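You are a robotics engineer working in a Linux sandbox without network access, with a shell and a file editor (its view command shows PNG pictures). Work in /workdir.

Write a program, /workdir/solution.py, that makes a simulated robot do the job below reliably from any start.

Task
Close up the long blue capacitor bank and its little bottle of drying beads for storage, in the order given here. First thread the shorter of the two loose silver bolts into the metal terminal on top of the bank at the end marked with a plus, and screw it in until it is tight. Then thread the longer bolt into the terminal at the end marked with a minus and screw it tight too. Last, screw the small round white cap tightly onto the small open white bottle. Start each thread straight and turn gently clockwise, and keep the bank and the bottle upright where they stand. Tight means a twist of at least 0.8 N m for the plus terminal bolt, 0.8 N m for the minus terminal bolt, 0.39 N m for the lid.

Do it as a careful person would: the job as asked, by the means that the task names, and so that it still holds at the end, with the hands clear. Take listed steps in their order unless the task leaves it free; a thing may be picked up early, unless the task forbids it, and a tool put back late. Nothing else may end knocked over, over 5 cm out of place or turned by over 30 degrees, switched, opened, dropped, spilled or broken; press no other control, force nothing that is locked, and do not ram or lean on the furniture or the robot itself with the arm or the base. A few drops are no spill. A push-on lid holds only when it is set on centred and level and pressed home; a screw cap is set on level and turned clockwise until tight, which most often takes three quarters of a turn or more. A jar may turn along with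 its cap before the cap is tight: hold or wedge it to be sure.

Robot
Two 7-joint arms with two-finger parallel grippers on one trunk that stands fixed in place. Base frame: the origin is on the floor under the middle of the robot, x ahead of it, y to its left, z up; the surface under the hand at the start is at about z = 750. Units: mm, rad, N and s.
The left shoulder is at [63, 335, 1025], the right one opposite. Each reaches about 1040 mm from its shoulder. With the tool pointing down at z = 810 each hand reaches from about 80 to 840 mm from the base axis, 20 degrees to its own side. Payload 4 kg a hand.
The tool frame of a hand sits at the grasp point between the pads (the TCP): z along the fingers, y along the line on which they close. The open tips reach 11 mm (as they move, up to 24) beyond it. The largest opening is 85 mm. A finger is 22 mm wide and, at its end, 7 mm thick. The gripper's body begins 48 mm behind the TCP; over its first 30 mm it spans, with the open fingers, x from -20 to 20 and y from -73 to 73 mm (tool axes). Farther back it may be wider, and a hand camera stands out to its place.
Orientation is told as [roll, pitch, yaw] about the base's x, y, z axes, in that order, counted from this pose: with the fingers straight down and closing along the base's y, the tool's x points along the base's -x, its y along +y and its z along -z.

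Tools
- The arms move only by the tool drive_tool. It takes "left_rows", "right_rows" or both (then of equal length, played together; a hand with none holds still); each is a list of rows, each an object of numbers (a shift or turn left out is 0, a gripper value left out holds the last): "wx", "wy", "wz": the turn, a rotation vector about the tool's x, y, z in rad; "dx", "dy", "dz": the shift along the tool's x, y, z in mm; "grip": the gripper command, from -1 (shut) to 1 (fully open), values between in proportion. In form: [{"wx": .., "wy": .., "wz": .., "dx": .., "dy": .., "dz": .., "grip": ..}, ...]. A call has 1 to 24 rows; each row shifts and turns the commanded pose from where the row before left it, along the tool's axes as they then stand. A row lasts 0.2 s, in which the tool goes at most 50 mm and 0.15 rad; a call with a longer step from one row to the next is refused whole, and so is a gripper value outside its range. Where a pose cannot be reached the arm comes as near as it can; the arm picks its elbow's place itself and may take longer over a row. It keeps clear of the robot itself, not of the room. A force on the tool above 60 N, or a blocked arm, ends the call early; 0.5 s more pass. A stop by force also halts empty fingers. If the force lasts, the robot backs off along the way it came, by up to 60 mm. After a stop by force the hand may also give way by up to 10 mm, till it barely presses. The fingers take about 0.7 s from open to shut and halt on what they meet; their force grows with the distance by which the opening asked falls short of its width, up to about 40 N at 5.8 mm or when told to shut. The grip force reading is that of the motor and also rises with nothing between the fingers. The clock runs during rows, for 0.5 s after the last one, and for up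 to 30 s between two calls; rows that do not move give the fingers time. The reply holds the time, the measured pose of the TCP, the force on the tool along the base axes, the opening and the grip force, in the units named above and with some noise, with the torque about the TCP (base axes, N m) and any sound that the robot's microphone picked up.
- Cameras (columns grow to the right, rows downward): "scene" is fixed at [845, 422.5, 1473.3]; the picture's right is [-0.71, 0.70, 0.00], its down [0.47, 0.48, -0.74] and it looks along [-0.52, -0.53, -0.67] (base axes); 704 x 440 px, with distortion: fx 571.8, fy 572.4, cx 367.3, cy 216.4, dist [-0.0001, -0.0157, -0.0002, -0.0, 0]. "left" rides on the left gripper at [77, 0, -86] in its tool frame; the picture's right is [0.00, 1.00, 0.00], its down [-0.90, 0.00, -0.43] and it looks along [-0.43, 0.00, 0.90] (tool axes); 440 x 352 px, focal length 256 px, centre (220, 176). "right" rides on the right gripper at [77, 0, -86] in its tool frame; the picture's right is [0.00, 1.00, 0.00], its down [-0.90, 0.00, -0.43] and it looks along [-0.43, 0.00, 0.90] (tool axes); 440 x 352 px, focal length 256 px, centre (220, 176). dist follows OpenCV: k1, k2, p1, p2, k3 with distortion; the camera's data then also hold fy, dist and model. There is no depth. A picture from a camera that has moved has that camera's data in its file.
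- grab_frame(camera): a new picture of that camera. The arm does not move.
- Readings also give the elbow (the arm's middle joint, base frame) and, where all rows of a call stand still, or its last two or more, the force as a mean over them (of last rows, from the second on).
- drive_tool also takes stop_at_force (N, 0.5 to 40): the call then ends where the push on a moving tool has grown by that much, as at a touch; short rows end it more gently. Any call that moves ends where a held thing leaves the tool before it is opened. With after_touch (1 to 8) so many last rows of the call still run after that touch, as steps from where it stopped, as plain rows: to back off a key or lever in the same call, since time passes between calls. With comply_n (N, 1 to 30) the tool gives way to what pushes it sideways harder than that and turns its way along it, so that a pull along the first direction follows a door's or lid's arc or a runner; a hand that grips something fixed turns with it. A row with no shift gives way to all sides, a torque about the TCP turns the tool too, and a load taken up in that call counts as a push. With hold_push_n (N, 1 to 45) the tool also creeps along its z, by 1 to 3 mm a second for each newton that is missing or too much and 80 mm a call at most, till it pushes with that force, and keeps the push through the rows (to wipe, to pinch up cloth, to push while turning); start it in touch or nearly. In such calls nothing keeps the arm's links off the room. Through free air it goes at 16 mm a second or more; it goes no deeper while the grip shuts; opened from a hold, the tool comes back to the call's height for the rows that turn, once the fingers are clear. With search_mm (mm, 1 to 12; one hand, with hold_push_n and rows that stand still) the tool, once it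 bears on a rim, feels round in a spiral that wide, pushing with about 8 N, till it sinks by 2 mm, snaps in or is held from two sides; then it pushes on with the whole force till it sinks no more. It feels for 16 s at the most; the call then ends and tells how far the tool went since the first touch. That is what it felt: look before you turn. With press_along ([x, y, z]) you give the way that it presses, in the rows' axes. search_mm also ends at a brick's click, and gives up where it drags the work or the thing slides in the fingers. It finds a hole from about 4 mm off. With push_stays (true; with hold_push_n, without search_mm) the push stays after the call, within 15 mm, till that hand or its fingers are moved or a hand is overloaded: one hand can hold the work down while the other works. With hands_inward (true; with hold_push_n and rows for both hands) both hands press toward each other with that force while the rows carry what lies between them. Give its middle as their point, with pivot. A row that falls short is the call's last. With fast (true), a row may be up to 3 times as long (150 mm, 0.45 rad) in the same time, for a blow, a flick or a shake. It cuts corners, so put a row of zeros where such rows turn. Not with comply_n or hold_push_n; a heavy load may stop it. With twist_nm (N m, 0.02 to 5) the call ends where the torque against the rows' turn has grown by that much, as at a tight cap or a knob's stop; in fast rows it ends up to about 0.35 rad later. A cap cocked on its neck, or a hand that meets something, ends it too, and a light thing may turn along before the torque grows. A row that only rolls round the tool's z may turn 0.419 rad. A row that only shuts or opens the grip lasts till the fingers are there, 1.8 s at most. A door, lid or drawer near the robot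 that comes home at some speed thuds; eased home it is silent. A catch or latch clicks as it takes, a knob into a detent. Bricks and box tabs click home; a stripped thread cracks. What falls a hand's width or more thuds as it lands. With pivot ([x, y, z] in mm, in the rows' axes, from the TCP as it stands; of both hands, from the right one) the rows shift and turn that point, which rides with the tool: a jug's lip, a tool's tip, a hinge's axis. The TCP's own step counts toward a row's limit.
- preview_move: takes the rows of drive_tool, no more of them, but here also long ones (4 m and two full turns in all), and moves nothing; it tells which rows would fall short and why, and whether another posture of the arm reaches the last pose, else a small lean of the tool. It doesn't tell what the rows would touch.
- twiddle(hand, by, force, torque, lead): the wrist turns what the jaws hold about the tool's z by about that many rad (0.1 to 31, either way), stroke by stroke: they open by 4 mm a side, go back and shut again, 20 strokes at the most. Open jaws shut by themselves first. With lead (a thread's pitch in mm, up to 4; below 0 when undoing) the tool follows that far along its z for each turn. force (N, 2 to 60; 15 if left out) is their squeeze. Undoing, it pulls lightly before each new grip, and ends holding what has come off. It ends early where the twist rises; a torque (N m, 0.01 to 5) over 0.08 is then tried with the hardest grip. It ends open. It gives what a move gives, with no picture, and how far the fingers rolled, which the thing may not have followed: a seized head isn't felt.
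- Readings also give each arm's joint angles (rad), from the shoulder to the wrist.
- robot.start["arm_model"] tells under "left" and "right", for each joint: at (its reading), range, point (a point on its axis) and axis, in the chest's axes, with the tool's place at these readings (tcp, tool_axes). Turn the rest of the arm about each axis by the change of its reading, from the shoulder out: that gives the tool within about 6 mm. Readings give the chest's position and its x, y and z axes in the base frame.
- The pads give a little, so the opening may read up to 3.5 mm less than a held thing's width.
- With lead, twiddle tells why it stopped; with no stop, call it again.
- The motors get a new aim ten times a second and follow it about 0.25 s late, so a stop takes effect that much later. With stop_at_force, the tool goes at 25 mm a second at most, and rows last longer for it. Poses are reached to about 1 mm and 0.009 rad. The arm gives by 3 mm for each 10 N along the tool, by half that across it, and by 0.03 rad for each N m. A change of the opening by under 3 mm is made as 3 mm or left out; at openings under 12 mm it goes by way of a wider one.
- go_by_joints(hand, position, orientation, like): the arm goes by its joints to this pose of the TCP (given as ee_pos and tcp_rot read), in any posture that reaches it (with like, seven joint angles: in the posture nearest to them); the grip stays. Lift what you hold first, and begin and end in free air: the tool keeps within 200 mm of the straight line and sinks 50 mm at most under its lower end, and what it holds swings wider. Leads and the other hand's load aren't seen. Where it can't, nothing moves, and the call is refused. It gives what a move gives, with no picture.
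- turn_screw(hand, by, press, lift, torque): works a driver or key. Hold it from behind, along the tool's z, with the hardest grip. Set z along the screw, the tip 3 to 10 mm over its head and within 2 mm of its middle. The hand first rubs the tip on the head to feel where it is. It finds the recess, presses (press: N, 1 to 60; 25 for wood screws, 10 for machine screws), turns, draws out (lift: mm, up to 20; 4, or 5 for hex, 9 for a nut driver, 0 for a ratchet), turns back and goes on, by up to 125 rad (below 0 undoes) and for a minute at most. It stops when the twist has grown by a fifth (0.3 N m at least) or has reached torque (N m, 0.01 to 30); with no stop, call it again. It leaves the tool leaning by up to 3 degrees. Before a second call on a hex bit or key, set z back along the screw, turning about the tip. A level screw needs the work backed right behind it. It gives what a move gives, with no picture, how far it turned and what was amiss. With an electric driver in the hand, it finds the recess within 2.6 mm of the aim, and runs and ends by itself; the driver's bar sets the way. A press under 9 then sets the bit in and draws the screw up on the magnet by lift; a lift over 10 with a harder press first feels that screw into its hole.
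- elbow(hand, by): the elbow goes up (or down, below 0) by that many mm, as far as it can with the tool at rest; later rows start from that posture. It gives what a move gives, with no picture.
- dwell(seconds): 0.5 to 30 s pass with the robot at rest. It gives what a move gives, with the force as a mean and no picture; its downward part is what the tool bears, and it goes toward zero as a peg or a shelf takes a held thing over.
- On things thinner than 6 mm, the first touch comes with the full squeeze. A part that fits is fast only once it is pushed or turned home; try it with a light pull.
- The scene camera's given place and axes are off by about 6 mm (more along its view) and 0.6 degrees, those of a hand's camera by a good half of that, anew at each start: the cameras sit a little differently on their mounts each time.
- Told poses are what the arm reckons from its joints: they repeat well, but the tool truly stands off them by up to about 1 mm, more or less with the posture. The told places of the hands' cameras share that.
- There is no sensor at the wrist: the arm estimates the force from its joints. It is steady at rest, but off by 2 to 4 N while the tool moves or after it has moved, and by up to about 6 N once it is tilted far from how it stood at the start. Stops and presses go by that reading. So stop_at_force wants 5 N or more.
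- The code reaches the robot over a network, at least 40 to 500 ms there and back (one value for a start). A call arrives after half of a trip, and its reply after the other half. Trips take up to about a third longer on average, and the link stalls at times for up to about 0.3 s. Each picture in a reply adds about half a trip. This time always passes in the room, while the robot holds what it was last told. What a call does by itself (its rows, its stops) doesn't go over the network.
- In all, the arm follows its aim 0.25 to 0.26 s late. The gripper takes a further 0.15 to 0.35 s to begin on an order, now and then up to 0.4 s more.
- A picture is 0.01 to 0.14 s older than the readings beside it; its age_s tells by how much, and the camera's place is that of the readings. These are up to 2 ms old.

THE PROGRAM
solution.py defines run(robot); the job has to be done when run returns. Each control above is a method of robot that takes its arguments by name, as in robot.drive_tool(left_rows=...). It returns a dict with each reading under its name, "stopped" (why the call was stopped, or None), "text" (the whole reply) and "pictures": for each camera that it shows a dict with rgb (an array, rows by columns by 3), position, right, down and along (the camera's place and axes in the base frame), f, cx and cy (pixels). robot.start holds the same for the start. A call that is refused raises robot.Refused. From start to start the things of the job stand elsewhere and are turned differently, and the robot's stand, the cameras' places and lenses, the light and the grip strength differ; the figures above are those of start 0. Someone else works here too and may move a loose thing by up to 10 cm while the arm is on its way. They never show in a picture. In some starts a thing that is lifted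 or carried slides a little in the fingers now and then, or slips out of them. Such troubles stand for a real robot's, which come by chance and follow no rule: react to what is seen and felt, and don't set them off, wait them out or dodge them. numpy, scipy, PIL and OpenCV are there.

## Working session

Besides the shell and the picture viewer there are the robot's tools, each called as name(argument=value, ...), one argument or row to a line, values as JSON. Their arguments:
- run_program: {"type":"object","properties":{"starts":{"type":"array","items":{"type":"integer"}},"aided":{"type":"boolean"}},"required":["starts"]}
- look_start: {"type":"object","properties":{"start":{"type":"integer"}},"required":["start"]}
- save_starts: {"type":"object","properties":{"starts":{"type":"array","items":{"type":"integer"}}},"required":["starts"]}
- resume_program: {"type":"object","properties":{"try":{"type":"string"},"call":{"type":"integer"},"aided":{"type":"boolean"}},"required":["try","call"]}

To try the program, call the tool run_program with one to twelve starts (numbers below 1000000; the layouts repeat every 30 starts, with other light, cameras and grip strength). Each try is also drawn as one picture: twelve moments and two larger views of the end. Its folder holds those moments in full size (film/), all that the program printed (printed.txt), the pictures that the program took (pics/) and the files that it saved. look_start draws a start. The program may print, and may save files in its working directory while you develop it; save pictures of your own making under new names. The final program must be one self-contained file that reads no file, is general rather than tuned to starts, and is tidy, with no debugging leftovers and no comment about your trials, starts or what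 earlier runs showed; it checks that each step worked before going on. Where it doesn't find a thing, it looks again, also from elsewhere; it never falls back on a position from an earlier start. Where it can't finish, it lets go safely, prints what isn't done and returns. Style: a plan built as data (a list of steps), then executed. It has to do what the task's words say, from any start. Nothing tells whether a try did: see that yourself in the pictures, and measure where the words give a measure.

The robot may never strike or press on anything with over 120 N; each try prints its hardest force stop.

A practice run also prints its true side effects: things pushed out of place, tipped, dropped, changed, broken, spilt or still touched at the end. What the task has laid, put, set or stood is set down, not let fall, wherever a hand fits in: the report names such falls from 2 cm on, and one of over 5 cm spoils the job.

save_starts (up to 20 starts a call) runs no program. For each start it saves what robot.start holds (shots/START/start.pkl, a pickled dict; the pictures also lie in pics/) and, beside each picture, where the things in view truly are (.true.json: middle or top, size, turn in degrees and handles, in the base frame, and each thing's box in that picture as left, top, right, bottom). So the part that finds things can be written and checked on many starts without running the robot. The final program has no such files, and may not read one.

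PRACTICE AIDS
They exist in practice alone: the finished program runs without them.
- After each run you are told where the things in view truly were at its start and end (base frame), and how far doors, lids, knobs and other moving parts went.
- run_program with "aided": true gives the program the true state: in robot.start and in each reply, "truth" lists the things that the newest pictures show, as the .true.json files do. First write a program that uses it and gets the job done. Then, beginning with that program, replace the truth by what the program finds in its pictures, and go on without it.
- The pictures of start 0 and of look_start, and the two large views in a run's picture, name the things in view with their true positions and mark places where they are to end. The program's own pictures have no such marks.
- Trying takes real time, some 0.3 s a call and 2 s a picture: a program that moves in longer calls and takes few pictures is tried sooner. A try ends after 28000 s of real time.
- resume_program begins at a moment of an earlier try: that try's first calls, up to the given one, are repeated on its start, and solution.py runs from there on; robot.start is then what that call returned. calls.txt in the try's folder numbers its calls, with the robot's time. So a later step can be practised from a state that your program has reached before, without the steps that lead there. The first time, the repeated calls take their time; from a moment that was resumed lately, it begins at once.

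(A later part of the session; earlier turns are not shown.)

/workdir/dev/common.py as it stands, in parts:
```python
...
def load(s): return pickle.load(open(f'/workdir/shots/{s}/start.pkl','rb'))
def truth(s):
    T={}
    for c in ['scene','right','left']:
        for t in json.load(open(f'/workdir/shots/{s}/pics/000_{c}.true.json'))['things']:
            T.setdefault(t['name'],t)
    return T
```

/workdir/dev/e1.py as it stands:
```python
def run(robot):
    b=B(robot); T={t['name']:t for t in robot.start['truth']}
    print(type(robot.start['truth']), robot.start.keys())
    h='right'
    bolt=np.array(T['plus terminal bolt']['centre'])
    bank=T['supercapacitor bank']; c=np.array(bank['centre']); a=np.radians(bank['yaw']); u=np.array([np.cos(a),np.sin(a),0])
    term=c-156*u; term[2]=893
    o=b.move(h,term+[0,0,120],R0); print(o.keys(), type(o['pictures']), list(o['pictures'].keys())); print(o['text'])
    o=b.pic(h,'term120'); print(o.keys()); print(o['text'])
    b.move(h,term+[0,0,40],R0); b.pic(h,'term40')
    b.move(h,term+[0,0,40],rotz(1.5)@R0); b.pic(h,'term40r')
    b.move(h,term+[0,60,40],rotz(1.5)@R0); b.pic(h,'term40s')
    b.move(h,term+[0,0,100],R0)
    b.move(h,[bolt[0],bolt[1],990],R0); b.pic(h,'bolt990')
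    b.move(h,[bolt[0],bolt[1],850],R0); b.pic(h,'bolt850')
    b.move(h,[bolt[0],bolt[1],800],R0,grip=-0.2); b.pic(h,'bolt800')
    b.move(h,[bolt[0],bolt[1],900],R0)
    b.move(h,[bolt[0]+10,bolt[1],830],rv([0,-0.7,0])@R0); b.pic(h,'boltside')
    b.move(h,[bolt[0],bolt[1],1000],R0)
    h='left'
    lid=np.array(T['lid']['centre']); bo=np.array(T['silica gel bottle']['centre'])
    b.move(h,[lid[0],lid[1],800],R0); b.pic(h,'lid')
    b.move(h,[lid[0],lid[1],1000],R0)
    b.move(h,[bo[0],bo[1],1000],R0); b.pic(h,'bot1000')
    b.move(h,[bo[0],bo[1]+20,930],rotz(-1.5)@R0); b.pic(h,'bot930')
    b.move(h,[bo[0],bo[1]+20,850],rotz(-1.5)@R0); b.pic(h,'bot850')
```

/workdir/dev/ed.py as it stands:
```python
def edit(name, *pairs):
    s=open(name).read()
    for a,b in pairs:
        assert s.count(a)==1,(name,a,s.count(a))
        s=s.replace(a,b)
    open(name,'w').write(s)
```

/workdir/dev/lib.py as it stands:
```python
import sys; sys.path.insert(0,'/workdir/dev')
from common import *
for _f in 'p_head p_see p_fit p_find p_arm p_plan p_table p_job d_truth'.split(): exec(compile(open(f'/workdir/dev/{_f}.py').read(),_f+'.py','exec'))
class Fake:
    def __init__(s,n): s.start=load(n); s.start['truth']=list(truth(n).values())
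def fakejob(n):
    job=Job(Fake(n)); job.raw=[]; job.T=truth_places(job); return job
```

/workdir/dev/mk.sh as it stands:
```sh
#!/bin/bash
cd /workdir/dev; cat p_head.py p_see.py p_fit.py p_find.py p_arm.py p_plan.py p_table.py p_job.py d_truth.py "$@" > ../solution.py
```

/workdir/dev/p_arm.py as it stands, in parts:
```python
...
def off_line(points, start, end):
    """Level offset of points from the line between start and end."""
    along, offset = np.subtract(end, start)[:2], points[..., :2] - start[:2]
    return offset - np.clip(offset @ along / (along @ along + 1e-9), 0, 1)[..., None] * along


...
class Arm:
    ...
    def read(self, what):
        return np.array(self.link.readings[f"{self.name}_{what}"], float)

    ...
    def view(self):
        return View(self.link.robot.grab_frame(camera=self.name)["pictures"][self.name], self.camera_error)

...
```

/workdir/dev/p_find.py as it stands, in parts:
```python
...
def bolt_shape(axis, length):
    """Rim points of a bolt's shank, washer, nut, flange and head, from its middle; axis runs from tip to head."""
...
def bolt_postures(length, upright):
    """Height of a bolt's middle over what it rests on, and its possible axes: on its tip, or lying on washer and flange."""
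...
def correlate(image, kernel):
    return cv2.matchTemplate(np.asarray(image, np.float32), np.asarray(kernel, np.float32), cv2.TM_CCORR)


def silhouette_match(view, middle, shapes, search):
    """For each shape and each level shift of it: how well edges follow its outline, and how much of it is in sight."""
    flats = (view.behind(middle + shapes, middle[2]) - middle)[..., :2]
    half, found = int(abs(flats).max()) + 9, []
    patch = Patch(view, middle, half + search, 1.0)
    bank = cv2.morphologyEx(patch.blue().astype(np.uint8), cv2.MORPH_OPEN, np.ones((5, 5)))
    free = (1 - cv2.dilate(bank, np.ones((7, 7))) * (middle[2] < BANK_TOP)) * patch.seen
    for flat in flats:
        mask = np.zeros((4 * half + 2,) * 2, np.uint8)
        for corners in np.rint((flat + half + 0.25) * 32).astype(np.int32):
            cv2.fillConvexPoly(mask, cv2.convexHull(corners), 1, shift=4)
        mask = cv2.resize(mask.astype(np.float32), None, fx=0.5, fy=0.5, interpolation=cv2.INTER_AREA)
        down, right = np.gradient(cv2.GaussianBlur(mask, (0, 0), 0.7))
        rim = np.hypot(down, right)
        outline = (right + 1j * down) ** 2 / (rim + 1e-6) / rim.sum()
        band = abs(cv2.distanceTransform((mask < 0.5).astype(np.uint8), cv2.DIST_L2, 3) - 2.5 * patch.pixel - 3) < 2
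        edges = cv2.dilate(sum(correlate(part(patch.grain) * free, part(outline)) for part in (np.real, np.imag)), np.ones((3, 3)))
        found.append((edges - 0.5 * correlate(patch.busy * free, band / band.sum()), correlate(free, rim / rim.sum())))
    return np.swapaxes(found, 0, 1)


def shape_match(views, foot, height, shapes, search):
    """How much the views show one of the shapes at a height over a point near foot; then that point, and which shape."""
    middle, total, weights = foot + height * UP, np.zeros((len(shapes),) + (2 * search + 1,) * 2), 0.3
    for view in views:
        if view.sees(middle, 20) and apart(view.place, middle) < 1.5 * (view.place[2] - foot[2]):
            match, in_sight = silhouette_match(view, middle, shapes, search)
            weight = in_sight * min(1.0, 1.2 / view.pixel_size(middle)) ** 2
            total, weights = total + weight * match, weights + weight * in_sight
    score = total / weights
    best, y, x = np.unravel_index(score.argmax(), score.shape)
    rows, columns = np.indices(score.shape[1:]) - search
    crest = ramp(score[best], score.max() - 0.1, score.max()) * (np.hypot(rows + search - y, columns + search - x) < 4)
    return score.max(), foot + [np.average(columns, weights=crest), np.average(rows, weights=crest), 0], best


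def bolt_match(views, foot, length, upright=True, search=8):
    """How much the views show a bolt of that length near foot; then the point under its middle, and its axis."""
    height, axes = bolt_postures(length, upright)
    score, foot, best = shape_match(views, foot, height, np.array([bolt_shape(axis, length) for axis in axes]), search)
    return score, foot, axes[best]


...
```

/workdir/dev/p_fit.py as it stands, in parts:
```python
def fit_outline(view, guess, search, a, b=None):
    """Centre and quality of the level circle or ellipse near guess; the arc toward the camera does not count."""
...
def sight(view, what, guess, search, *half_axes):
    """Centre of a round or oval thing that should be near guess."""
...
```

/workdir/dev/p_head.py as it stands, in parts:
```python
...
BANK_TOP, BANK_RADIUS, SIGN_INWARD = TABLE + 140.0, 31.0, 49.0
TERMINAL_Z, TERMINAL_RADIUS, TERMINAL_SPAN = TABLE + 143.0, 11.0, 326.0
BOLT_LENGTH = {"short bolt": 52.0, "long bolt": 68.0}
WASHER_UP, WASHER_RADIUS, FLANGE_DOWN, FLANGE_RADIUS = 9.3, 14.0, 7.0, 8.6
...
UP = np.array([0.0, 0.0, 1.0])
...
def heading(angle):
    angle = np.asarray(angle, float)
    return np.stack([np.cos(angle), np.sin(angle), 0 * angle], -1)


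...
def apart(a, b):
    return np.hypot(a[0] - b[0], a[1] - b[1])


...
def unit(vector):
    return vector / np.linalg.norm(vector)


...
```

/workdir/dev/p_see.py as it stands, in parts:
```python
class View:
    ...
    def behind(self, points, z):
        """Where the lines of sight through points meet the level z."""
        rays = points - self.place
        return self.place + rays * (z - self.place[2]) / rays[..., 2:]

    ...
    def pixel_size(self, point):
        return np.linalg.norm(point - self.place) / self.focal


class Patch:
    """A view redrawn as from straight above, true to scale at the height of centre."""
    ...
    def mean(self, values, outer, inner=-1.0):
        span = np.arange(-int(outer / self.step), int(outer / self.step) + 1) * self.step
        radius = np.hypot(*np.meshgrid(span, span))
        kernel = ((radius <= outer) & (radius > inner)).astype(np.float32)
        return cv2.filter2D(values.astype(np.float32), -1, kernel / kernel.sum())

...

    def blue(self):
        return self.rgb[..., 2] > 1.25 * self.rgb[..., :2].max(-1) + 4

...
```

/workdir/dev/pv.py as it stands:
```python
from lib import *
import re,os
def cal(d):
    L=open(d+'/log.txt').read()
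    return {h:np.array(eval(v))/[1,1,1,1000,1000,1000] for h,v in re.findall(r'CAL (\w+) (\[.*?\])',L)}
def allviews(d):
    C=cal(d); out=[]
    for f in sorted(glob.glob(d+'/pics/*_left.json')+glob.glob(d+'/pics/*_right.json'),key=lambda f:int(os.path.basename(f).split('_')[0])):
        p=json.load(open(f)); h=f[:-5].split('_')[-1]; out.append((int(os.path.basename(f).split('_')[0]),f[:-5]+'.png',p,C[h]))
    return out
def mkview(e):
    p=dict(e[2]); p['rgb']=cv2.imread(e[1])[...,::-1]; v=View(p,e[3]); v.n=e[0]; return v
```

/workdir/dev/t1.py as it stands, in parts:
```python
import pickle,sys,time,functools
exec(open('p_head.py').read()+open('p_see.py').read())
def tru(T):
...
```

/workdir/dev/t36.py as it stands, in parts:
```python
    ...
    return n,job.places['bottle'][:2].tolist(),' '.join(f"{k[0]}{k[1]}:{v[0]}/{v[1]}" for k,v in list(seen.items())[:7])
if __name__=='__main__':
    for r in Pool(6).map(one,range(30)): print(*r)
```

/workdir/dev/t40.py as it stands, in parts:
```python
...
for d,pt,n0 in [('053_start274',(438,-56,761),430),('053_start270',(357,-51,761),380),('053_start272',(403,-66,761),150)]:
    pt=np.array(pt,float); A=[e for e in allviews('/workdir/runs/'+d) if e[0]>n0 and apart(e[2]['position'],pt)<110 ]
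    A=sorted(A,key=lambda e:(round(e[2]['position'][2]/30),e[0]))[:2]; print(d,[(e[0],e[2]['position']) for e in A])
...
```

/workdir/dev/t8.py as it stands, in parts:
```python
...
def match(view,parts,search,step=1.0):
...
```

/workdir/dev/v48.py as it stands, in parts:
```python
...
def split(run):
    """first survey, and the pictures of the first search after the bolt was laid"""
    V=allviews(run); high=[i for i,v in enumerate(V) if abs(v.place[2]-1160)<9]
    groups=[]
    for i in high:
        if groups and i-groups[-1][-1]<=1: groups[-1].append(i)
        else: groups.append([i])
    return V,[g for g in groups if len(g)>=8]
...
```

View /tmp/m.png

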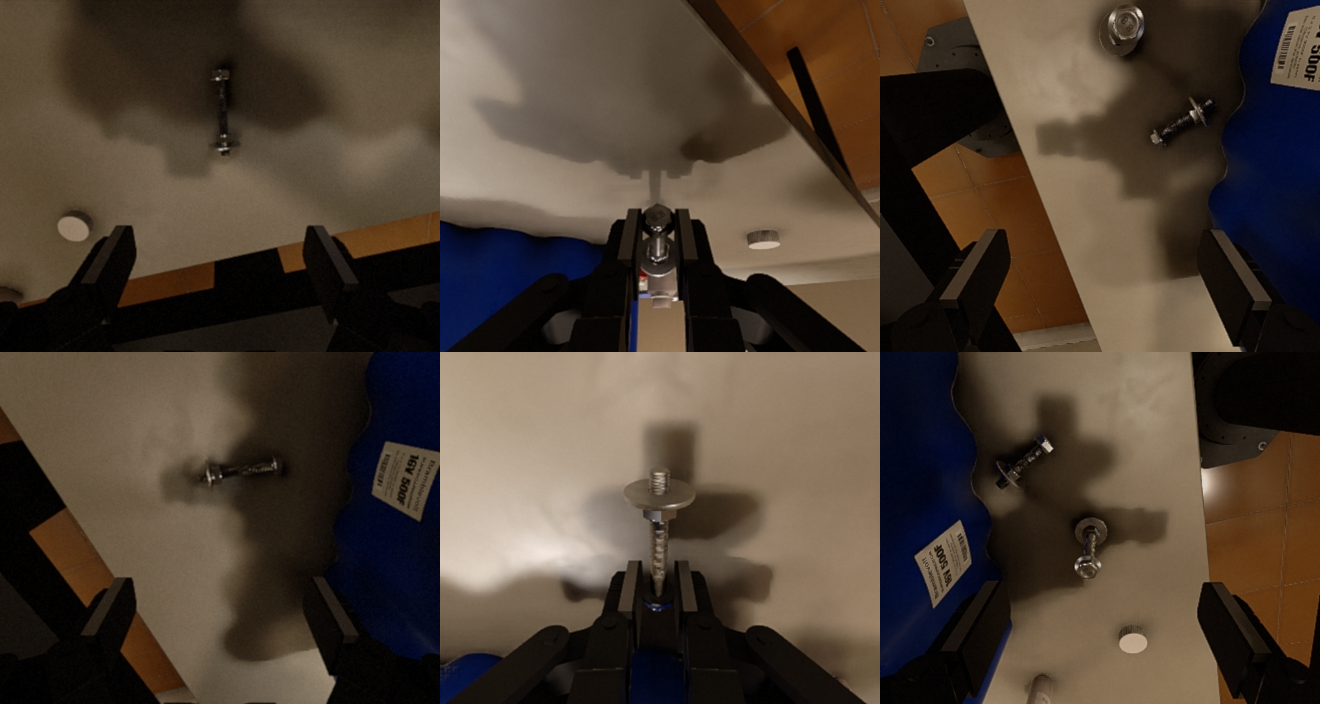

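```bash
cd /workdir/dev; cat > t41.py <<'E'
from pv import *
D=[]
for d in sorted(glob.glob('/workdir/runs/05[23]_start*')):
    A=allviews(d); pairs=[]
    for a,b in zip(A,A[1:]):
        if a[1][-8:]==b[1][-8:] and np.dot(a[2]['right'],b[2]['right'])<-0.9:
            pa,pb=np.array(a[2]['position']),np.array(b[2]['position'])
            pairs.append((a,b,(pa+pb)/2,apart(pa,pb)/(pa[2]+pb[2]-1500)))
    i=0; T=truth(int(d.split('start')[1])%30); bk=T['supercapacitor bank']; u=heading(np.radians(bk['yaw'])); c=np.array(bk['centre']); ends=c-159.2*u,c+166.8*u
    miss=0
    for l in open(d+'/log.txt'):
        m=re.match(r"  (\w+ bolt) False (\[.*?\]) (\{.*\})",l)
        if not m: continue
        p=np.array(eval(m[2])); away=off_line(p,*ends); q=p.copy()
        if '053' in d and np.linalg.norm(away)>31: q[:2]+=max(0,131-np.linalg.norm(away))*unit(away)
        for k in range(i,min(len(pairs),i+30)):
            a,b,mid,s=pairs[k]
            if s<0.3 and min(apart(mid,p),apart(mid,q),apart(mid,(p+q)/2))<12:
                D.append(dict(run=d[-12:],bolt=m[1],foot=p,old=eval(m[3]),views=(a,b),ends=ends)); i=k+1; break
        else: miss+=1
    print(d[-12:],sum(x['run']==d[-12:] for x in D),miss)
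pickle.dump(D,open('lying.pkl','wb'))
tiles=[]
for k,x in enumerate(D):
    v=mkview(x['views'][0]); p=Patch(v,x['foot']+10*UP,49,1.0); im=np.ascontiguousarray((255*(p.rgb/255)**0.6).astype(np.uint8)[...,::-1])
    cv2.putText(im,f"{k}{x['bolt'][0]}",(1,10),0,0.4,(0,255,255)); tiles.append(im)
while len(tiles)%14: tiles.append(0*tiles[0])
cv2.imwrite('/tmp/m.png',np.vstack([np.hstack(tiles[i:i+14]) for i in range(0,len(tiles),14)]))
E
python3 t41.py
```

```text
052_start270 13 12
052_start272 6 2
052_start274 4 8
052_start275 9 0
052_start279 5 1
052_start282 6 0
052_start284 0 0
052_start291 19 3
053_start238 2 0
053_start253 6 0
053_start270 10 0
053_start272 19 1
053_start274 34 1
053_start291 32 0
```

View /tmp/m.png

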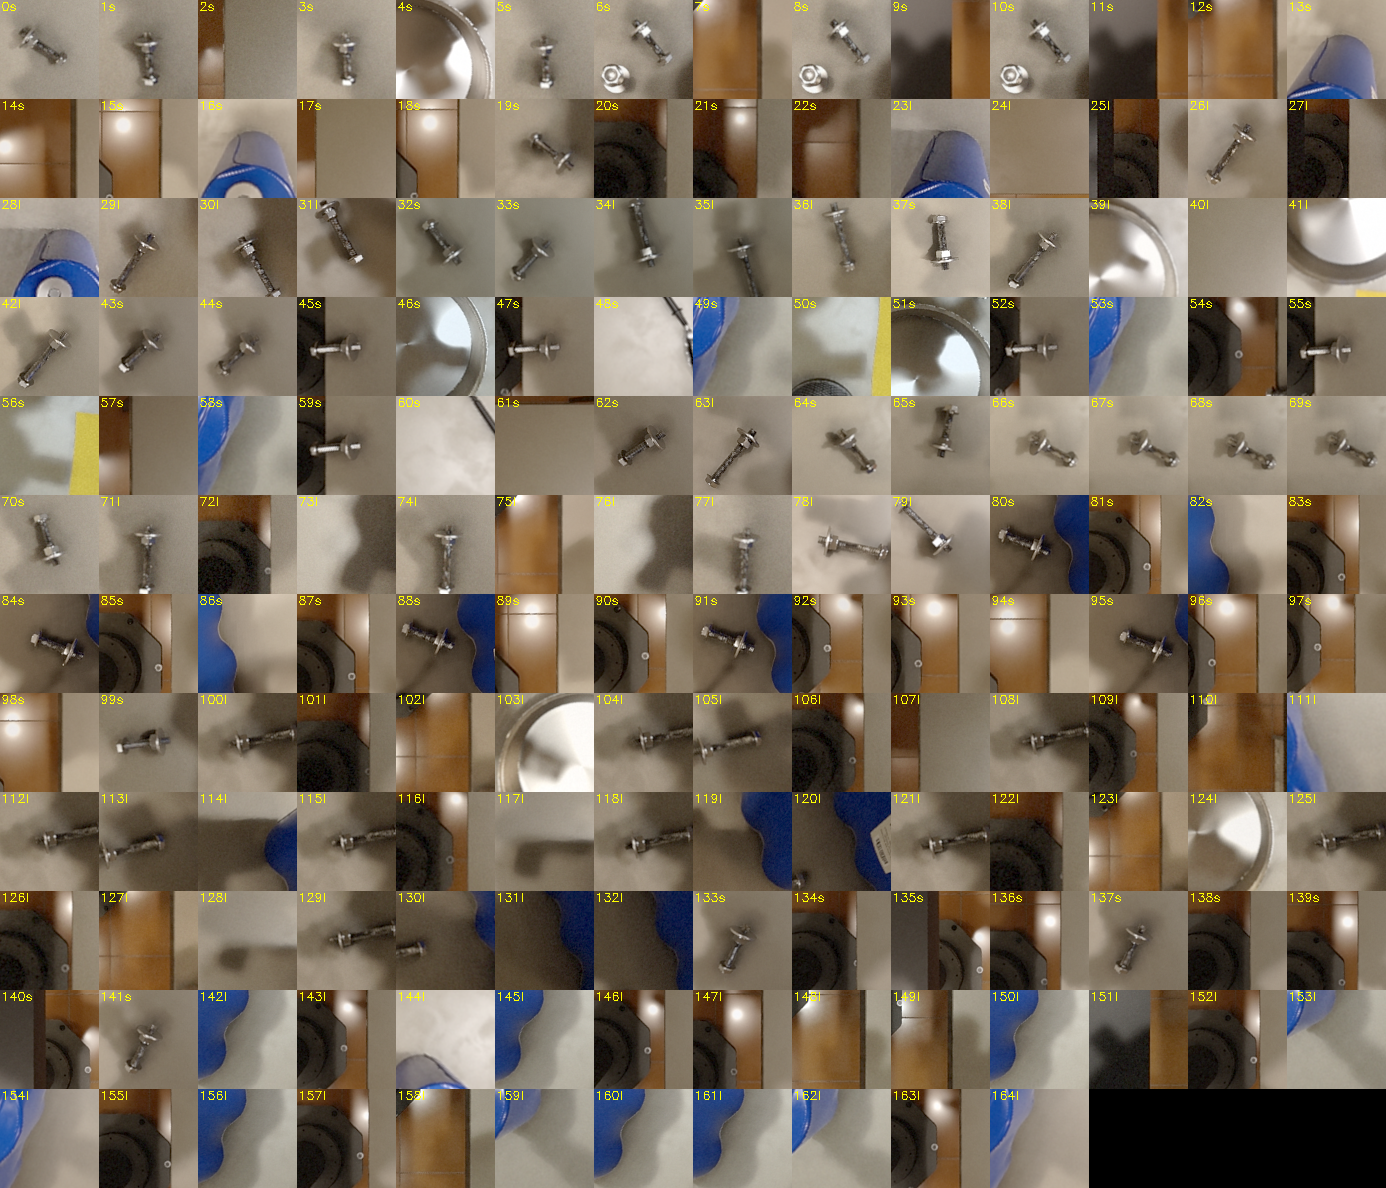

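```bash
cd /workdir/dev; nproc; cat > t42.py <<'E'
from pv import *
import sys
from multiprocessing import Pool
cv2.setNumThreads(1)
D=pickle.load(open('lying.pkl','rb'))
POS=[0,1,3,5,6,8,10,19,26,29,30,31,32,33,34,35,36,37,38,42,43,44,45,47,52,55,59,62,63,64,65,66,67,68,69,70,71,74,77,78,79,80,84,88,91,95,99,100,104,105,108,112,113,115,118,121,125,129,133,137,141]
def parts(view, middle, shapes, search):
    flats = (view.behind(middle + shapes, middle[2]) - middle)[..., :2]
    half, found = int(abs(flats).max()) + 9, []
    patch = Patch(view, middle, half + search, 1.0)
    bank = cv2.morphologyEx(patch.blue().astype(np.uint8), cv2.MORPH_OPEN, np.ones((5, 5)))
    free = (1 - cv2.dilate(bank, np.ones((7, 7))) * (middle[2] < BANK_TOP)) * patch.seen
    tone=np.sqrt(patch.grey); px=patch.pixel
    fine=cv2.GaussianBlur(tone,(0,0),0.7*px)-cv2.GaussianBlur(tone,(0,0),2*px)
    e=cv2.GaussianBlur(fine**2,(0,0),px)
    sharp=e/(e+0.02)
    med=cv2.medianBlur(np.clip(tone*15,0,255).astype(np.uint8),31)/15
    d=cv2.GaussianBlur((cv2.GaussianBlur(tone,(0,0),0.6*px)-med)**2,(0,0),0.7); odd=d/(d+0.3)
    for flat in flats:
        mask = np.zeros((4 * half + 2,) * 2, np.uint8)
        for corners in np.rint((flat + half + 0.25) * 32).astype(np.int32):
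            cv2.fillConvexPoly(mask, cv2.convexHull(corners), 1, shift=4)
        mask = cv2.resize(mask.astype(np.float32), None, fx=0.5, fy=0.5, interpolation=cv2.INTER_AREA)
        down, right = np.gradient(cv2.GaussianBlur(mask, (0, 0), 0.7))
        rim = np.hypot(down, right)
        outline = (right + 1j * down) ** 2 / (rim + 1e-6) / rim.sum()
        band = abs(cv2.distanceTransform((mask < 0.5).astype(np.uint8), cv2.DIST_L2, 3) - 2.5 * patch.pixel - 3) < 2
        edges = cv2.dilate(sum(correlate(part(patch.grain) * free, part(outline)) for part in (np.real, np.imag)), np.ones((3, 3)))
        k=mask/mask.sum()-band/band.sum()
        found.append((edges - 0.5 * correlate(patch.busy * free, band / band.sum()), correlate(sharp*free,k), correlate(odd*free,k), correlate(free, rim / rim.sum())))
    return np.swapaxes(found, 0, 1)
W=[(1,0,0),(0,1,0),(0,0,1),(0.5,0.5,0),(0.3,0.7,0),(0.3,0.35,0.35),(0,0.5,0.5)]
def one(k):
    x=D[k]; V=[mkview(e) for e in x['views']]; out={}
    for name,length in BOLT_LENGTH.items():
        if k not in POS and name!=x['bolt']: continue
        h,axes=bolt_postures(length,False); axes=axes[::2]; shapes=np.array([bolt_shape(a,length) for a in axes]); mid=x['foot']+h*UP
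        tot,ws=0,0.3
        for v in V:
            P=parts(v,mid,shapes,45); w=P[3]*min(1,1.2/v.pixel_size(mid))**2; tot=tot+w*P[:3]; ws=ws+w*P[3]
        S=tot/ws; r=[]
        for w in W:
            s=np.tensordot(w,S,1); b,y,xx=np.unravel_index(s.argmax(),s.shape); r.append((s.max(),mid[0]+xx-45,mid[1]+y-45,b*6))
        out[name]=np.array(r)
    return out
if __name__=='__main__':
    R=Pool().map(one,range(len(D))); pickle.dump(R,open('/tmp/r42.pkl','wb'))
    other={'short bolt':'long bolt','long bolt':'short bolt'}
    for i,w in enumerate(W):
        p=np.sort([R[k][D[k]['bolt']][i,0] for k in POS]); n=np.sort([R[k][D[k]['bolt']][i,0] for k in range(len(D)) if k not in POS and k not in (130,120)])
        m=np.sort([R[k][D[k]['bolt']][i,0]-R[k][other[D[k]['bolt']]][i,0] for k in POS])
        print(w,'pos',p[[0,1,3,6,30]].round(2),'neg',n[[-1,-2,-5,-50]].round(2),'lead',m[[0,1,3,6,30]].round(2))
E
time python3 t42.py
```

```text
2
(1, 0, 0) pos [0.12 0.13 0.14 0.14 0.2 ] neg [0.23 0.23 0.22 0.15] lead [-0.06 -0.06 -0.02 -0.01  0.06]
(0, 1, 0) pos [0.51 0.52 0.52 0.53 0.57] neg [0.52 0.51 0.47 0.36] lead [0.05 0.05 0.05 0.06 0.1 ]
(0, 0, 1) pos [0.32 0.33 0.34 0.35 0.45] neg [0.51 0.47 0.38 0.28] lead [-0.02 -0.02 -0.01 -0.    0.07]
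(0.5, 0.5, 0) pos [0.32 0.32 0.33 0.33 0.38] neg [0.32 0.31 0.28 0.22] lead [0.05 0.06 0.06 0.08 0.12]
(0.3, 0.7, 0) pos [0.4  0.41 0.41 0.41 0.45] neg [0.39 0.37 0.35 0.27] lead [0.06 0.07 0.07 0.07 0.12]
(0.3, 0.35, 0.35) pos [0.3  0.31 0.32 0.32 0.41] neg [0.39 0.35 0.3  0.22] lead [0.03 0.04 0.05 0.06 0.11]
(0, 0.5, 0.5) pos [0.39 0.39 0.4  0.41 0.51] neg [0.51 0.46 0.4  0.3 ] lead [0.02 0.02 0.02 0.03 0.09]
real	1m12.867s
user	2m16.815s
sys	0m1.543s
```

```bash
cd /workdir/dev; python3 - <<'E'
s=open('t42.py').read()
a=s.index("    med=cv2"); b=s.index("    for flat in flats")
s=s[:a]+'''    dy,dx=np.gradient(fine*px); g=(dx+1j*dy)**2; B=lambda v: cv2.GaussianBlur(np.float32(v),(0,0),2*px)
    c=B(abs(g))-np.hypot(B(g.real),B(g.imag)); odd=c/(c+0.002+0.1*B(abs(g)))
'''+s[b:]
s=s.replace("(0.5,0.5,0),(0.3,0.7,0),(0.3,0.35,0.35),(0,0.5,0.5)","(0.5,0,0.5),(0.2,0.4,0.4),(0.3,0.35,0.35),(0,0.5,0.5)")
s+='''        print('    worst neg',sorted([k for k in range(len(D)) if k not in POS],key=lambda k:-R[k][D[k]['bolt']][i,0])[:7],'worst pos',sorted(POS,key=lambda k:R[k][D[k]['bolt']][i,0])[:5])
'''
open('t42.py','w').write(s)
E
time python3 t42.py
```

```text
(1, 0, 0) pos [0.12 0.13 0.14 0.14 0.2 ] neg [0.23 0.23 0.22 0.15] lead [-0.06 -0.06 -0.02 -0.01  0.06]
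    worst neg [160, 161, 124, 150, 164, 145, 154] worst pos [113, 59, 88, 125, 105]
(0, 1, 0) pos [0.51 0.52 0.52 0.53 0.57] neg [0.52 0.51 0.47 0.36] lead [0.05 0.05 0.05 0.06 0.1 ]
    worst neg [60, 147, 163, 12, 7, 54, 123] worst pos [70, 118, 0, 121, 67]
(0, 0, 1) pos [0.18 0.18 0.19 0.2  0.25] neg [0.29 0.28 0.23 0.14] lead [-0.04 -0.04 -0.03 -0.02  0.02]
    worst neg [130, 16, 48, 131, 54, 120, 4] worst pos [6, 10, 77, 30, 74]
(0.5, 0, 0.5) pos [0.15 0.15 0.17 0.17 0.21] neg [0.19 0.18 0.17 0.09] lead [0.02 0.02 0.03 0.04 0.07]
    worst neg [16, 142, 111, 145, 154, 164, 150] worst pos [129, 74, 113, 121, 112]
(0.2, 0.4, 0.4) pos [0.32 0.32 0.32 0.33 0.37] neg [0.29 0.27 0.22 0.17] lead [0.04 0.04 0.05 0.05 0.09]
    worst neg [48, 60, 16, 147, 54, 7, 75] worst pos [74, 129, 121, 112, 100]
(0.3, 0.35, 0.35) pos [0.29 0.29 0.3  0.3  0.34] neg [0.26 0.25 0.2  0.16] lead [0.05 0.05 0.05 0.06 0.1 ]
    worst neg [48, 60, 16, 147, 164, 49, 130] worst pos [74, 129, 121, 112, 113]
(0, 0.5, 0.5) pos [0.36 0.36 0.37 0.37 0.41] neg [0.36 0.32 0.28 0.2 ] lead [0.02 0.02 0.03 0.03 0.07]
    worst neg [48, 60, 16, 54, 7, 120, 4] worst pos [70, 0, 121, 118, 74]
real	1m11.327s
user	2m14.175s
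sys	0m1.386s
```

```bash
cd /workdir/dev; cat > t43.py <<'E'
from t42 import *
R=pickle.load(open('/tmp/r42.pkl','rb'))
T={0:(411,-131,130),19:(395,-83,143),78:(408,23,-79),79:(364,12,134),43:(348,-137,52),44:(347,-137,52)}
for k in (1,3,5): T[k]=(381,-52,1)
for k in (100,104,105,108,112,113,115,118,121,125,129): T[k]=(438,-56,-96)
for k in (71,74,77): T[k]=(357,-51,1)
for k in (66,67,68,69): T[k]=(445,-271,120)
for i in (0,1,5):
    print(W[i],' '.join('%d:(%.0f,%.0f,%d|%d)'%(k,r[1]-t[0],r[2]-t[1],(r[3]-t[2])%180-90,r[3]) for k,t in T.items() for r in [R[k][D[k]['bolt']][i]]))
tiles=[]
for k in POS:
    x=D[k]; r=R[k][x['bolt']][5]; L=BOLT_LENGTH[x['bolt']]
    v=mkview(x['views'][1]); p=Patch(v,np.array([r[1],r[2],762]),44,0.8); im=np.ascontiguousarray((255*(p.rgb/255)**0.6).astype(np.uint8)[...,::-1])
    a=heading(np.radians(r[3]))[:2]
    cv2.circle(im,tuple(np.rint(55+a*L/2/0.8).astype(int).tolist()),2,(0,0,255),-1); cv2.circle(im,tuple(np.rint(55-a*L/2/0.8).astype(int).tolist()),2,(0,255,0),-1)
    cv2.putText(im,f"{k}{x['bolt'][0]}",(1,10),0,0.4,(0,255,255)); tiles.append(im)
while len(tiles)%13: tiles.append(0*tiles[0])
cv2.imwrite('/tmp/m.png',np.vstack([np.hstack(tiles[i:i+13]) for i in range(0,len(tiles),13)]))
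E
python3 t43.py
```

```text
(1, 0, 0) 0:(-0,2,-4|36) 19:(0,2,-17|216) 78:(0,1,1|12) 79:(0,-2,-2|222) 43:(11,-8,-4|138) 44:(0,-1,-4|138) 1:(1,0,-1|90) 3:(1,1,-7|84) 5:(1,2,-1|90) 100:(2,2,-6|348) 104:(-55,-13,-6|348) 105:(-28,-46,-90|264) 108:(-31,-37,66|60) 112:(2,0,-12|342) 113:(8,-0,-18|336) 115:(0,-0,-6|348) 118:(2,0,-6|348) 121:(-26,-43,78|252) 125:(7,22,42|216) 129:(-25,-39,72|66) 71:(2,1,5|96) 74:(-10,8,-13|258) 77:(1,2,5|96) 66:(-0,1,0|30) 67:(1,-1,0|30) 68:(-0,0,0|30) 69:(0,0,0|30)
(0, 1, 0) 0:(0,0,-4|36) 19:(-2,-0,-17|216) 78:(2,0,1|12) 79:(-2,-1,4|228) 43:(9,-8,-4|138) 44:(-1,0,-4|138) 1:(1,1,-7|84) 3:(0,1,-7|84) 5:(1,0,-7|84) 100:(2,-0,-6|348) 104:(1,0,-6|348) 105:(1,-0,-6|348) 108:(0,0,-6|348) 112:(0,0,-6|348) 113:(0,0,-6|348) 115:(0,0,-6|348) 118:(0,0,-6|348) 121:(0,0,-6|348) 125:(1,0,-6|348) 129:(0,0,-6|348) 71:(0,1,5|96) 74:(0,1,5|96) 77:(0,2,5|96) 66:(-0,0,0|30) 67:(0,0,0|30) 68:(0,0,0|30) 69:(0,0,0|30)
(0.3, 0.35, 0.35) 0:(0,0,-4|36) 19:(-0,0,-17|216) 78:(0,-1,1|12) 79:(-2,-2,-2|222) 43:(10,-8,-4|138) 44:(0,0,-4|138) 1:(0,0,-1|90) 3:(1,1,-7|84) 5:(1,0,-1|90) 100:(2,0,-6|348) 104:(1,0,-6|348) 105:(1,0,-6|348) 108:(1,0,-6|348) 112:(0,0,-6|348) 113:(0,0,-6|348) 115:(0,0,-6|348) 118:(0,0,-6|348) 121:(2,0,-6|348) 125:(1,0,-6|348) 129:(0,0,-6|348) 71:(0,1,5|96) 74:(1,1,5|96) 77:(0,2,5|96) 66:(-0,0,0|30) 67:(0,0,0|30) 68:(0,0,0|30) 69:(0,1,0|30)
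```

View /tmp/m.png

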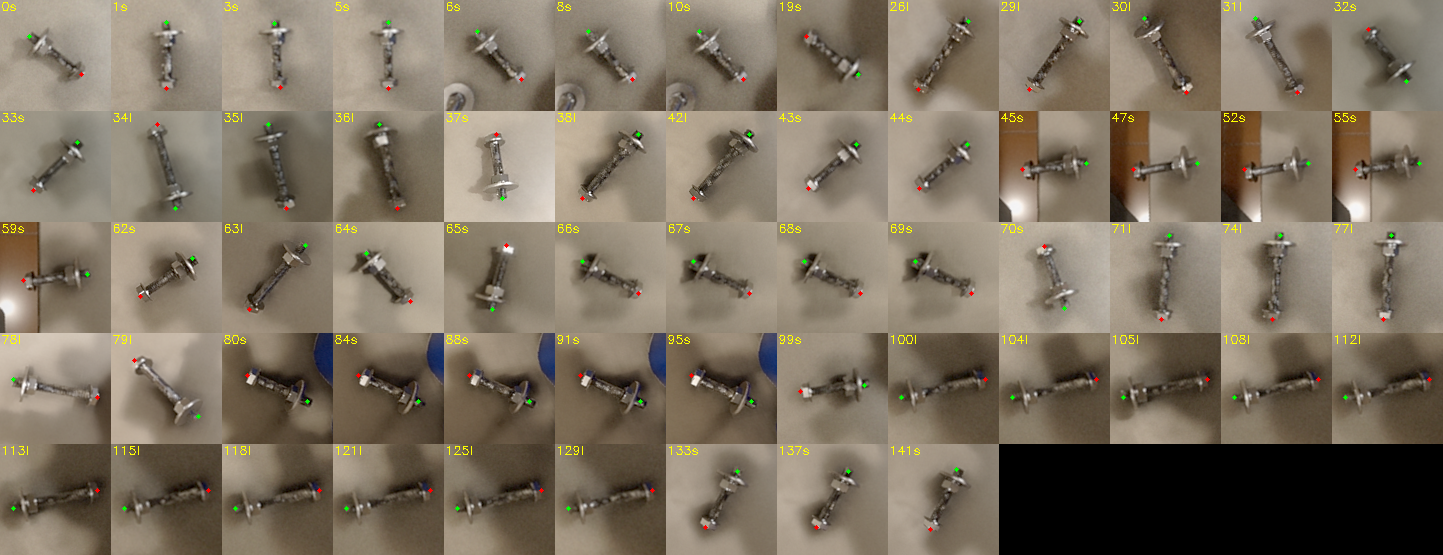

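```bash
cd /workdir/dev; python3 - <<'E'
from ed import edit
edit('p_see.py',
('''    def blue(self):
''','''    def glints(self):
        """How much fine detail each point shows, as bright metal does; a straight edge counts half, a shadow not at all."""
        def blur(values, pixels):
            return cv2.GaussianBlur(np.float32(values), (0, 0), pixels * self.pixel / self.step)

        fine = blur(np.sqrt(self.grey), 0.7) - blur(np.sqrt(self.grey), 2)
        down, right = np.gradient(fine, self.step / self.pixel)
        detail, power = blur(fine ** 2, 1), blur(right ** 2 + down ** 2, 2)
        corner = power - np.hypot(blur(right ** 2 - down ** 2, 2), blur(2 * right * down, 2))
        return (detail / (detail + 0.02) + corner / (corner + 0.1 * power + 0.002)) / 2

    def blue(self):
'''))
edit('p_find.py',
('''def silhouette_match(view, middle, shapes, search):
    """For each shape and each level shift of it: how well edges follow its outline, and how much of it is in sight."""
''','''def silhouette_match(view, middle, shapes, search, shine):
    """For each shape and level shift: how well edges follow its outline and, by shine, glints fill it; and how much is in sight."""
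'''),
('''    for flat in flats:
''','''    glints = patch.glints() * free
    for flat in flats:
'''),
('''        found.append((edges - 0.5 * correlate(patch.busy * free, band / band.sum()), correlate(free, rim / rim.sum())))
''','''        edges -= 0.5 * correlate(patch.busy * free, band / band.sum())
        filled = correlate(glints, mask / mask.sum() - band / band.sum())
        found.append(((1 - shine) * edges + shine * filled, correlate(free, rim / rim.sum())))
'''),
("def shape_match(views, foot, height, shapes, search):","def shape_match(views, foot, height, shapes, search, shine=0.0):"),
("silhouette_match(view, middle, shapes, search)\n","silhouette_match(view, middle, shapes, search, shine)\n"),
("def bolt_match(views, foot, length, upright=True, search=8):","def bolt_match(views, foot, length, upright=True, search=8, shine=0.0):"),
("for axis in axes]), search)","for axis in axes]), search, shine)"))
E
cat > t44.py <<'E'
from pv import *
from multiprocessing import Pool
cv2.setNumThreads(1)
D=[]
for d in sorted(glob.glob('/workdir/runs/05[023]_start*')):
    if not os.path.exists(d+'/pics'): continue
    A=allviews(d); pairs=[]
    for a,b in zip(A,A[1:]):
        if a[1][-8:]==b[1][-8:] and np.dot(a[2]['right'],b[2]['right'])<-0.9:
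            pa,pb=np.array(a[2]['position']),np.array(b[2]['position'])
            pairs.append((a,b,(pa+pb)/2))
    i=0; T=truth(int(d.split('start')[1])%30)
    for l in open(d+'/log.txt'):
        m=re.match(r"  (\w+ bolt) True (\[.*?\]) (\{.*\})",l)
        if not m: continue
        p=np.array(eval(m[2]))
        for k in range(i,min(len(pairs),i+14)):
            a,b,mid=pairs[k]
            if apart(mid,p)<25:
                lab=None; tp=None
                lid=np.array(T['lid']['centre']) if 'lid' in T else np.array([320,170,0])
                for nm,off in (('short bolt',[10,-300,0]),('long bolt',[10,-140,0])):
                    if apart(lid+off,p)<3: lab,tp=nm,lid+off
                D.append(dict(run=d[-12:],foot=p,old=eval(m[3]),views=(a,b),label=lab,tp=tp)); i=k+1; break
SH=[0,0.3,0.5,0.7]
def one(x):
    V=[mkview(e) for e in x['views']]
    return {n:np.array([[r[0],*r[1][:2]] for s in SH for r in [bolt_match(V,x['foot'],L,shine=s)]]) for n,L in BOLT_LENGTH.items()}
R=Pool().map(one,D); other={'short bolt':'long bolt','long bolt':'short bolt'}
pickle.dump((D,R),open('/tmp/r44.pkl','wb'))
P=[k for k,x in enumerate(D) if x['label']]; N=[k for k,x in enumerate(D) if not x['label']]; print(len(P),len(N))
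for i,s in enumerate(SH):
    p=np.sort([R[k][D[k]['label']][i,0] for k in P]); m=np.sort([R[k][D[k]['label']][i,0]-R[k][other[D[k]['label']]][i,0] for k in P]); e=np.sort([apart(R[k][D[k]['label']][i,1:],D[k]['tp']) for k in P])
    n=sorted(N,key=lambda k:-max(v[i,0] for v in R[k].values()))
    print(s,'pos',p[[0,1,3,8,len(p)//2]].round(2),'lead',m[[0,1,3,8,len(p)//2]].round(2),'err',e[[len(e)//2,-8,-1]].round(1),'\n   neg',[(D[k]['run'][-3:],*D[k]['foot'][:2].round().astype(int).tolist(),round(float(max(v[i,0] for v in R[k].values())),2)) for k in n[:12]])
E
time python3 t44.py
```

```text
143 81
0 pos [0.07 0.09 0.2  0.23 0.39] lead [-0.08  0.04  0.1   0.12  0.24] err [0.6 2.  8.7] 
   neg [('275', 667, 165, 0.33), ('275', 666, 166, 0.31), ('275', 328, -174, 0.28), ('275', 391, -272, 0.26), ('282', 678, 163, 0.2), ('282', 680, 163, 0.2), ('272', 495, -203, 0.19), ('279', 666, 161, 0.19), ('291', 627, -115, 0.18), ('272', 496, -200, 0.18), ('274', 602, 29, 0.18), ('291', 339, -89, 0.17)]
0.3 pos [0.06 0.14 0.22 0.24 0.38] lead [-0.06  0.03  0.1   0.13  0.2 ] err [0.5 1.7 8.7] 
   neg [('275', 667, 165, 0.35), ('275', 666, 166, 0.32), ('275', 328, -174, 0.29), ('275', 391, -272, 0.23), ('282', 678, 163, 0.22), ('282', 680, 163, 0.22), ('291', 339, -89, 0.2), ('272', 495, -203, 0.2), ('279', 666, 161, 0.2), ('272', 421, -113, 0.19), ('272', 496, -200, 0.19), ('274', 602, 29, 0.18)]
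0.5 pos [0.04 0.18 0.2  0.25 0.39] lead [-0.04  0.01  0.11  0.12  0.18] err [0.6 1.8 9. ] 
   neg [('275', 667, 165, 0.37), ('275', 666, 166, 0.34), ('275', 328, -174, 0.29), ('282', 678, 163, 0.24), ('282', 680, 163, 0.24), ('291', 339, -89, 0.23), ('272', 495, -203, 0.22), ('272', 421, -113, 0.22), ('275', 391, -272, 0.22), ('279', 666, 161, 0.2), ('272', 496, -200, 0.19), ('275', 666, 168, 0.19)]
0.7 pos [0.02 0.18 0.19 0.23 0.38] lead [-0.04 -0.03  0.09  0.1   0.16] err [0.5 2.  6. ] 
   neg [('275', 667, 165, 0.39), ('275', 666, 166, 0.36), ('275', 328, -174, 0.3), ('282', 678, 163, 0.26), ('282', 680, 163, 0.26), ('272', 421, -113, 0.25), ('291', 339, -89, 0.25), ('272', 495, -203, 0.25), ('279', 666, 161, 0.21), ('275', 666, 168, 0.21), ('282', 668, 216, 0.2), ('275', 391, -272, 0.2)]
real	0m11.775s
user	0m21.740s
sys	0m0.480s
```

```bash
cd /workdir/dev; cat > t45.py <<'E'
from pv import *
D,R=pickle.load(open('/tmp/r44.pkl','rb'))
P=[];N=[]
for x,r in zip(D,R):
    V=[mkview(e) for e in x['views']]; nm=max(r,key=lambda n:r[n][0,0]); s=r[nm][0,0]; lead=abs(r['short bolt'][0,0]-r['long bolt'][0,0])
    w=np.r_[r[nm][0,1:],x['foot'][2]+WASHER_UP]; F=[fit_outline(v,w,3,WASHER_RADIUS) for v in V]
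    (P if x['label'] else N).append((round(float(s),2),round(float(lead),2),round(float(np.mean([q for c,q in F])),2),x['run'][:3]+x['run'][-3:],nm[0],int(w[0]),int(w[1]),int(w[2])))
print('pos by score 053',sorted(p for p in P if p[3][:3]=='053')[:6]); print('pos by q',sorted(P,key=lambda p:p[2])[:8]); print('neg',sorted(N)[::-1][:8])
E
python3 t45.py
```

```text
pos by score 053 [(0.09, 0.04, 0.06, '053238', 'l', 384, -12, 759), (0.24, 0.1, 0.59, '053272', 'l', 429, 30, 759), (0.24, 0.11, 0.45, '053272', 'l', 429, 30, 759), (0.27, 0.11, 0.59, '053272', 'l', 429, 31, 759), (0.27, 0.13, 0.58, '053272', 'l', 430, 30, 759), (0.3, 0.15, 0.6, '053272', 'l', 429, 30, 759)]
pos by q [(0.09, 0.04, 0.06, '053238', 'l', 384, -12, 759), (0.24, 0.05, 0.17, '052279', 's', 325, -177, 759), (0.15, 0.08, 0.18, '052275', 's', 329, -14, 759), (0.31, 0.22, 0.41, '052270', 'l', 379, 29, 759), (0.27, 0.15, 0.42, '052291', 'l', 380, 30, 759), (0.29, 0.16, 0.42, '052291', 'l', 380, 29, 759), (0.38, 0.27, 0.42, '053253', 'l', 379, -119, 759), (0.33, 0.18, 0.44, '052291', 'l', 379, 29, 759)]
neg [(0.33, 0.1, 0.14, '052275', 'l', 666, 166, 759), (0.31, 0.04, 0.21, '052275', 'l', 665, 166, 759), (0.28, 0.17, 0.59, '052275', 's', 328, -174, 759), (0.26, 0.1, 0.38, '052275', 's', 387, -271, 899), (0.2, 0.12, 0.2, '052282', 's', 681, 163, 759), (0.2, 0.12, 0.17, '052282', 's', 680, 164, 759), (0.19, 0.17, 0.15, '052279', 's', 667, 165, 759), (0.19, 0.02, 0.56, '052272', 'l', 494, -204, 899)]
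```

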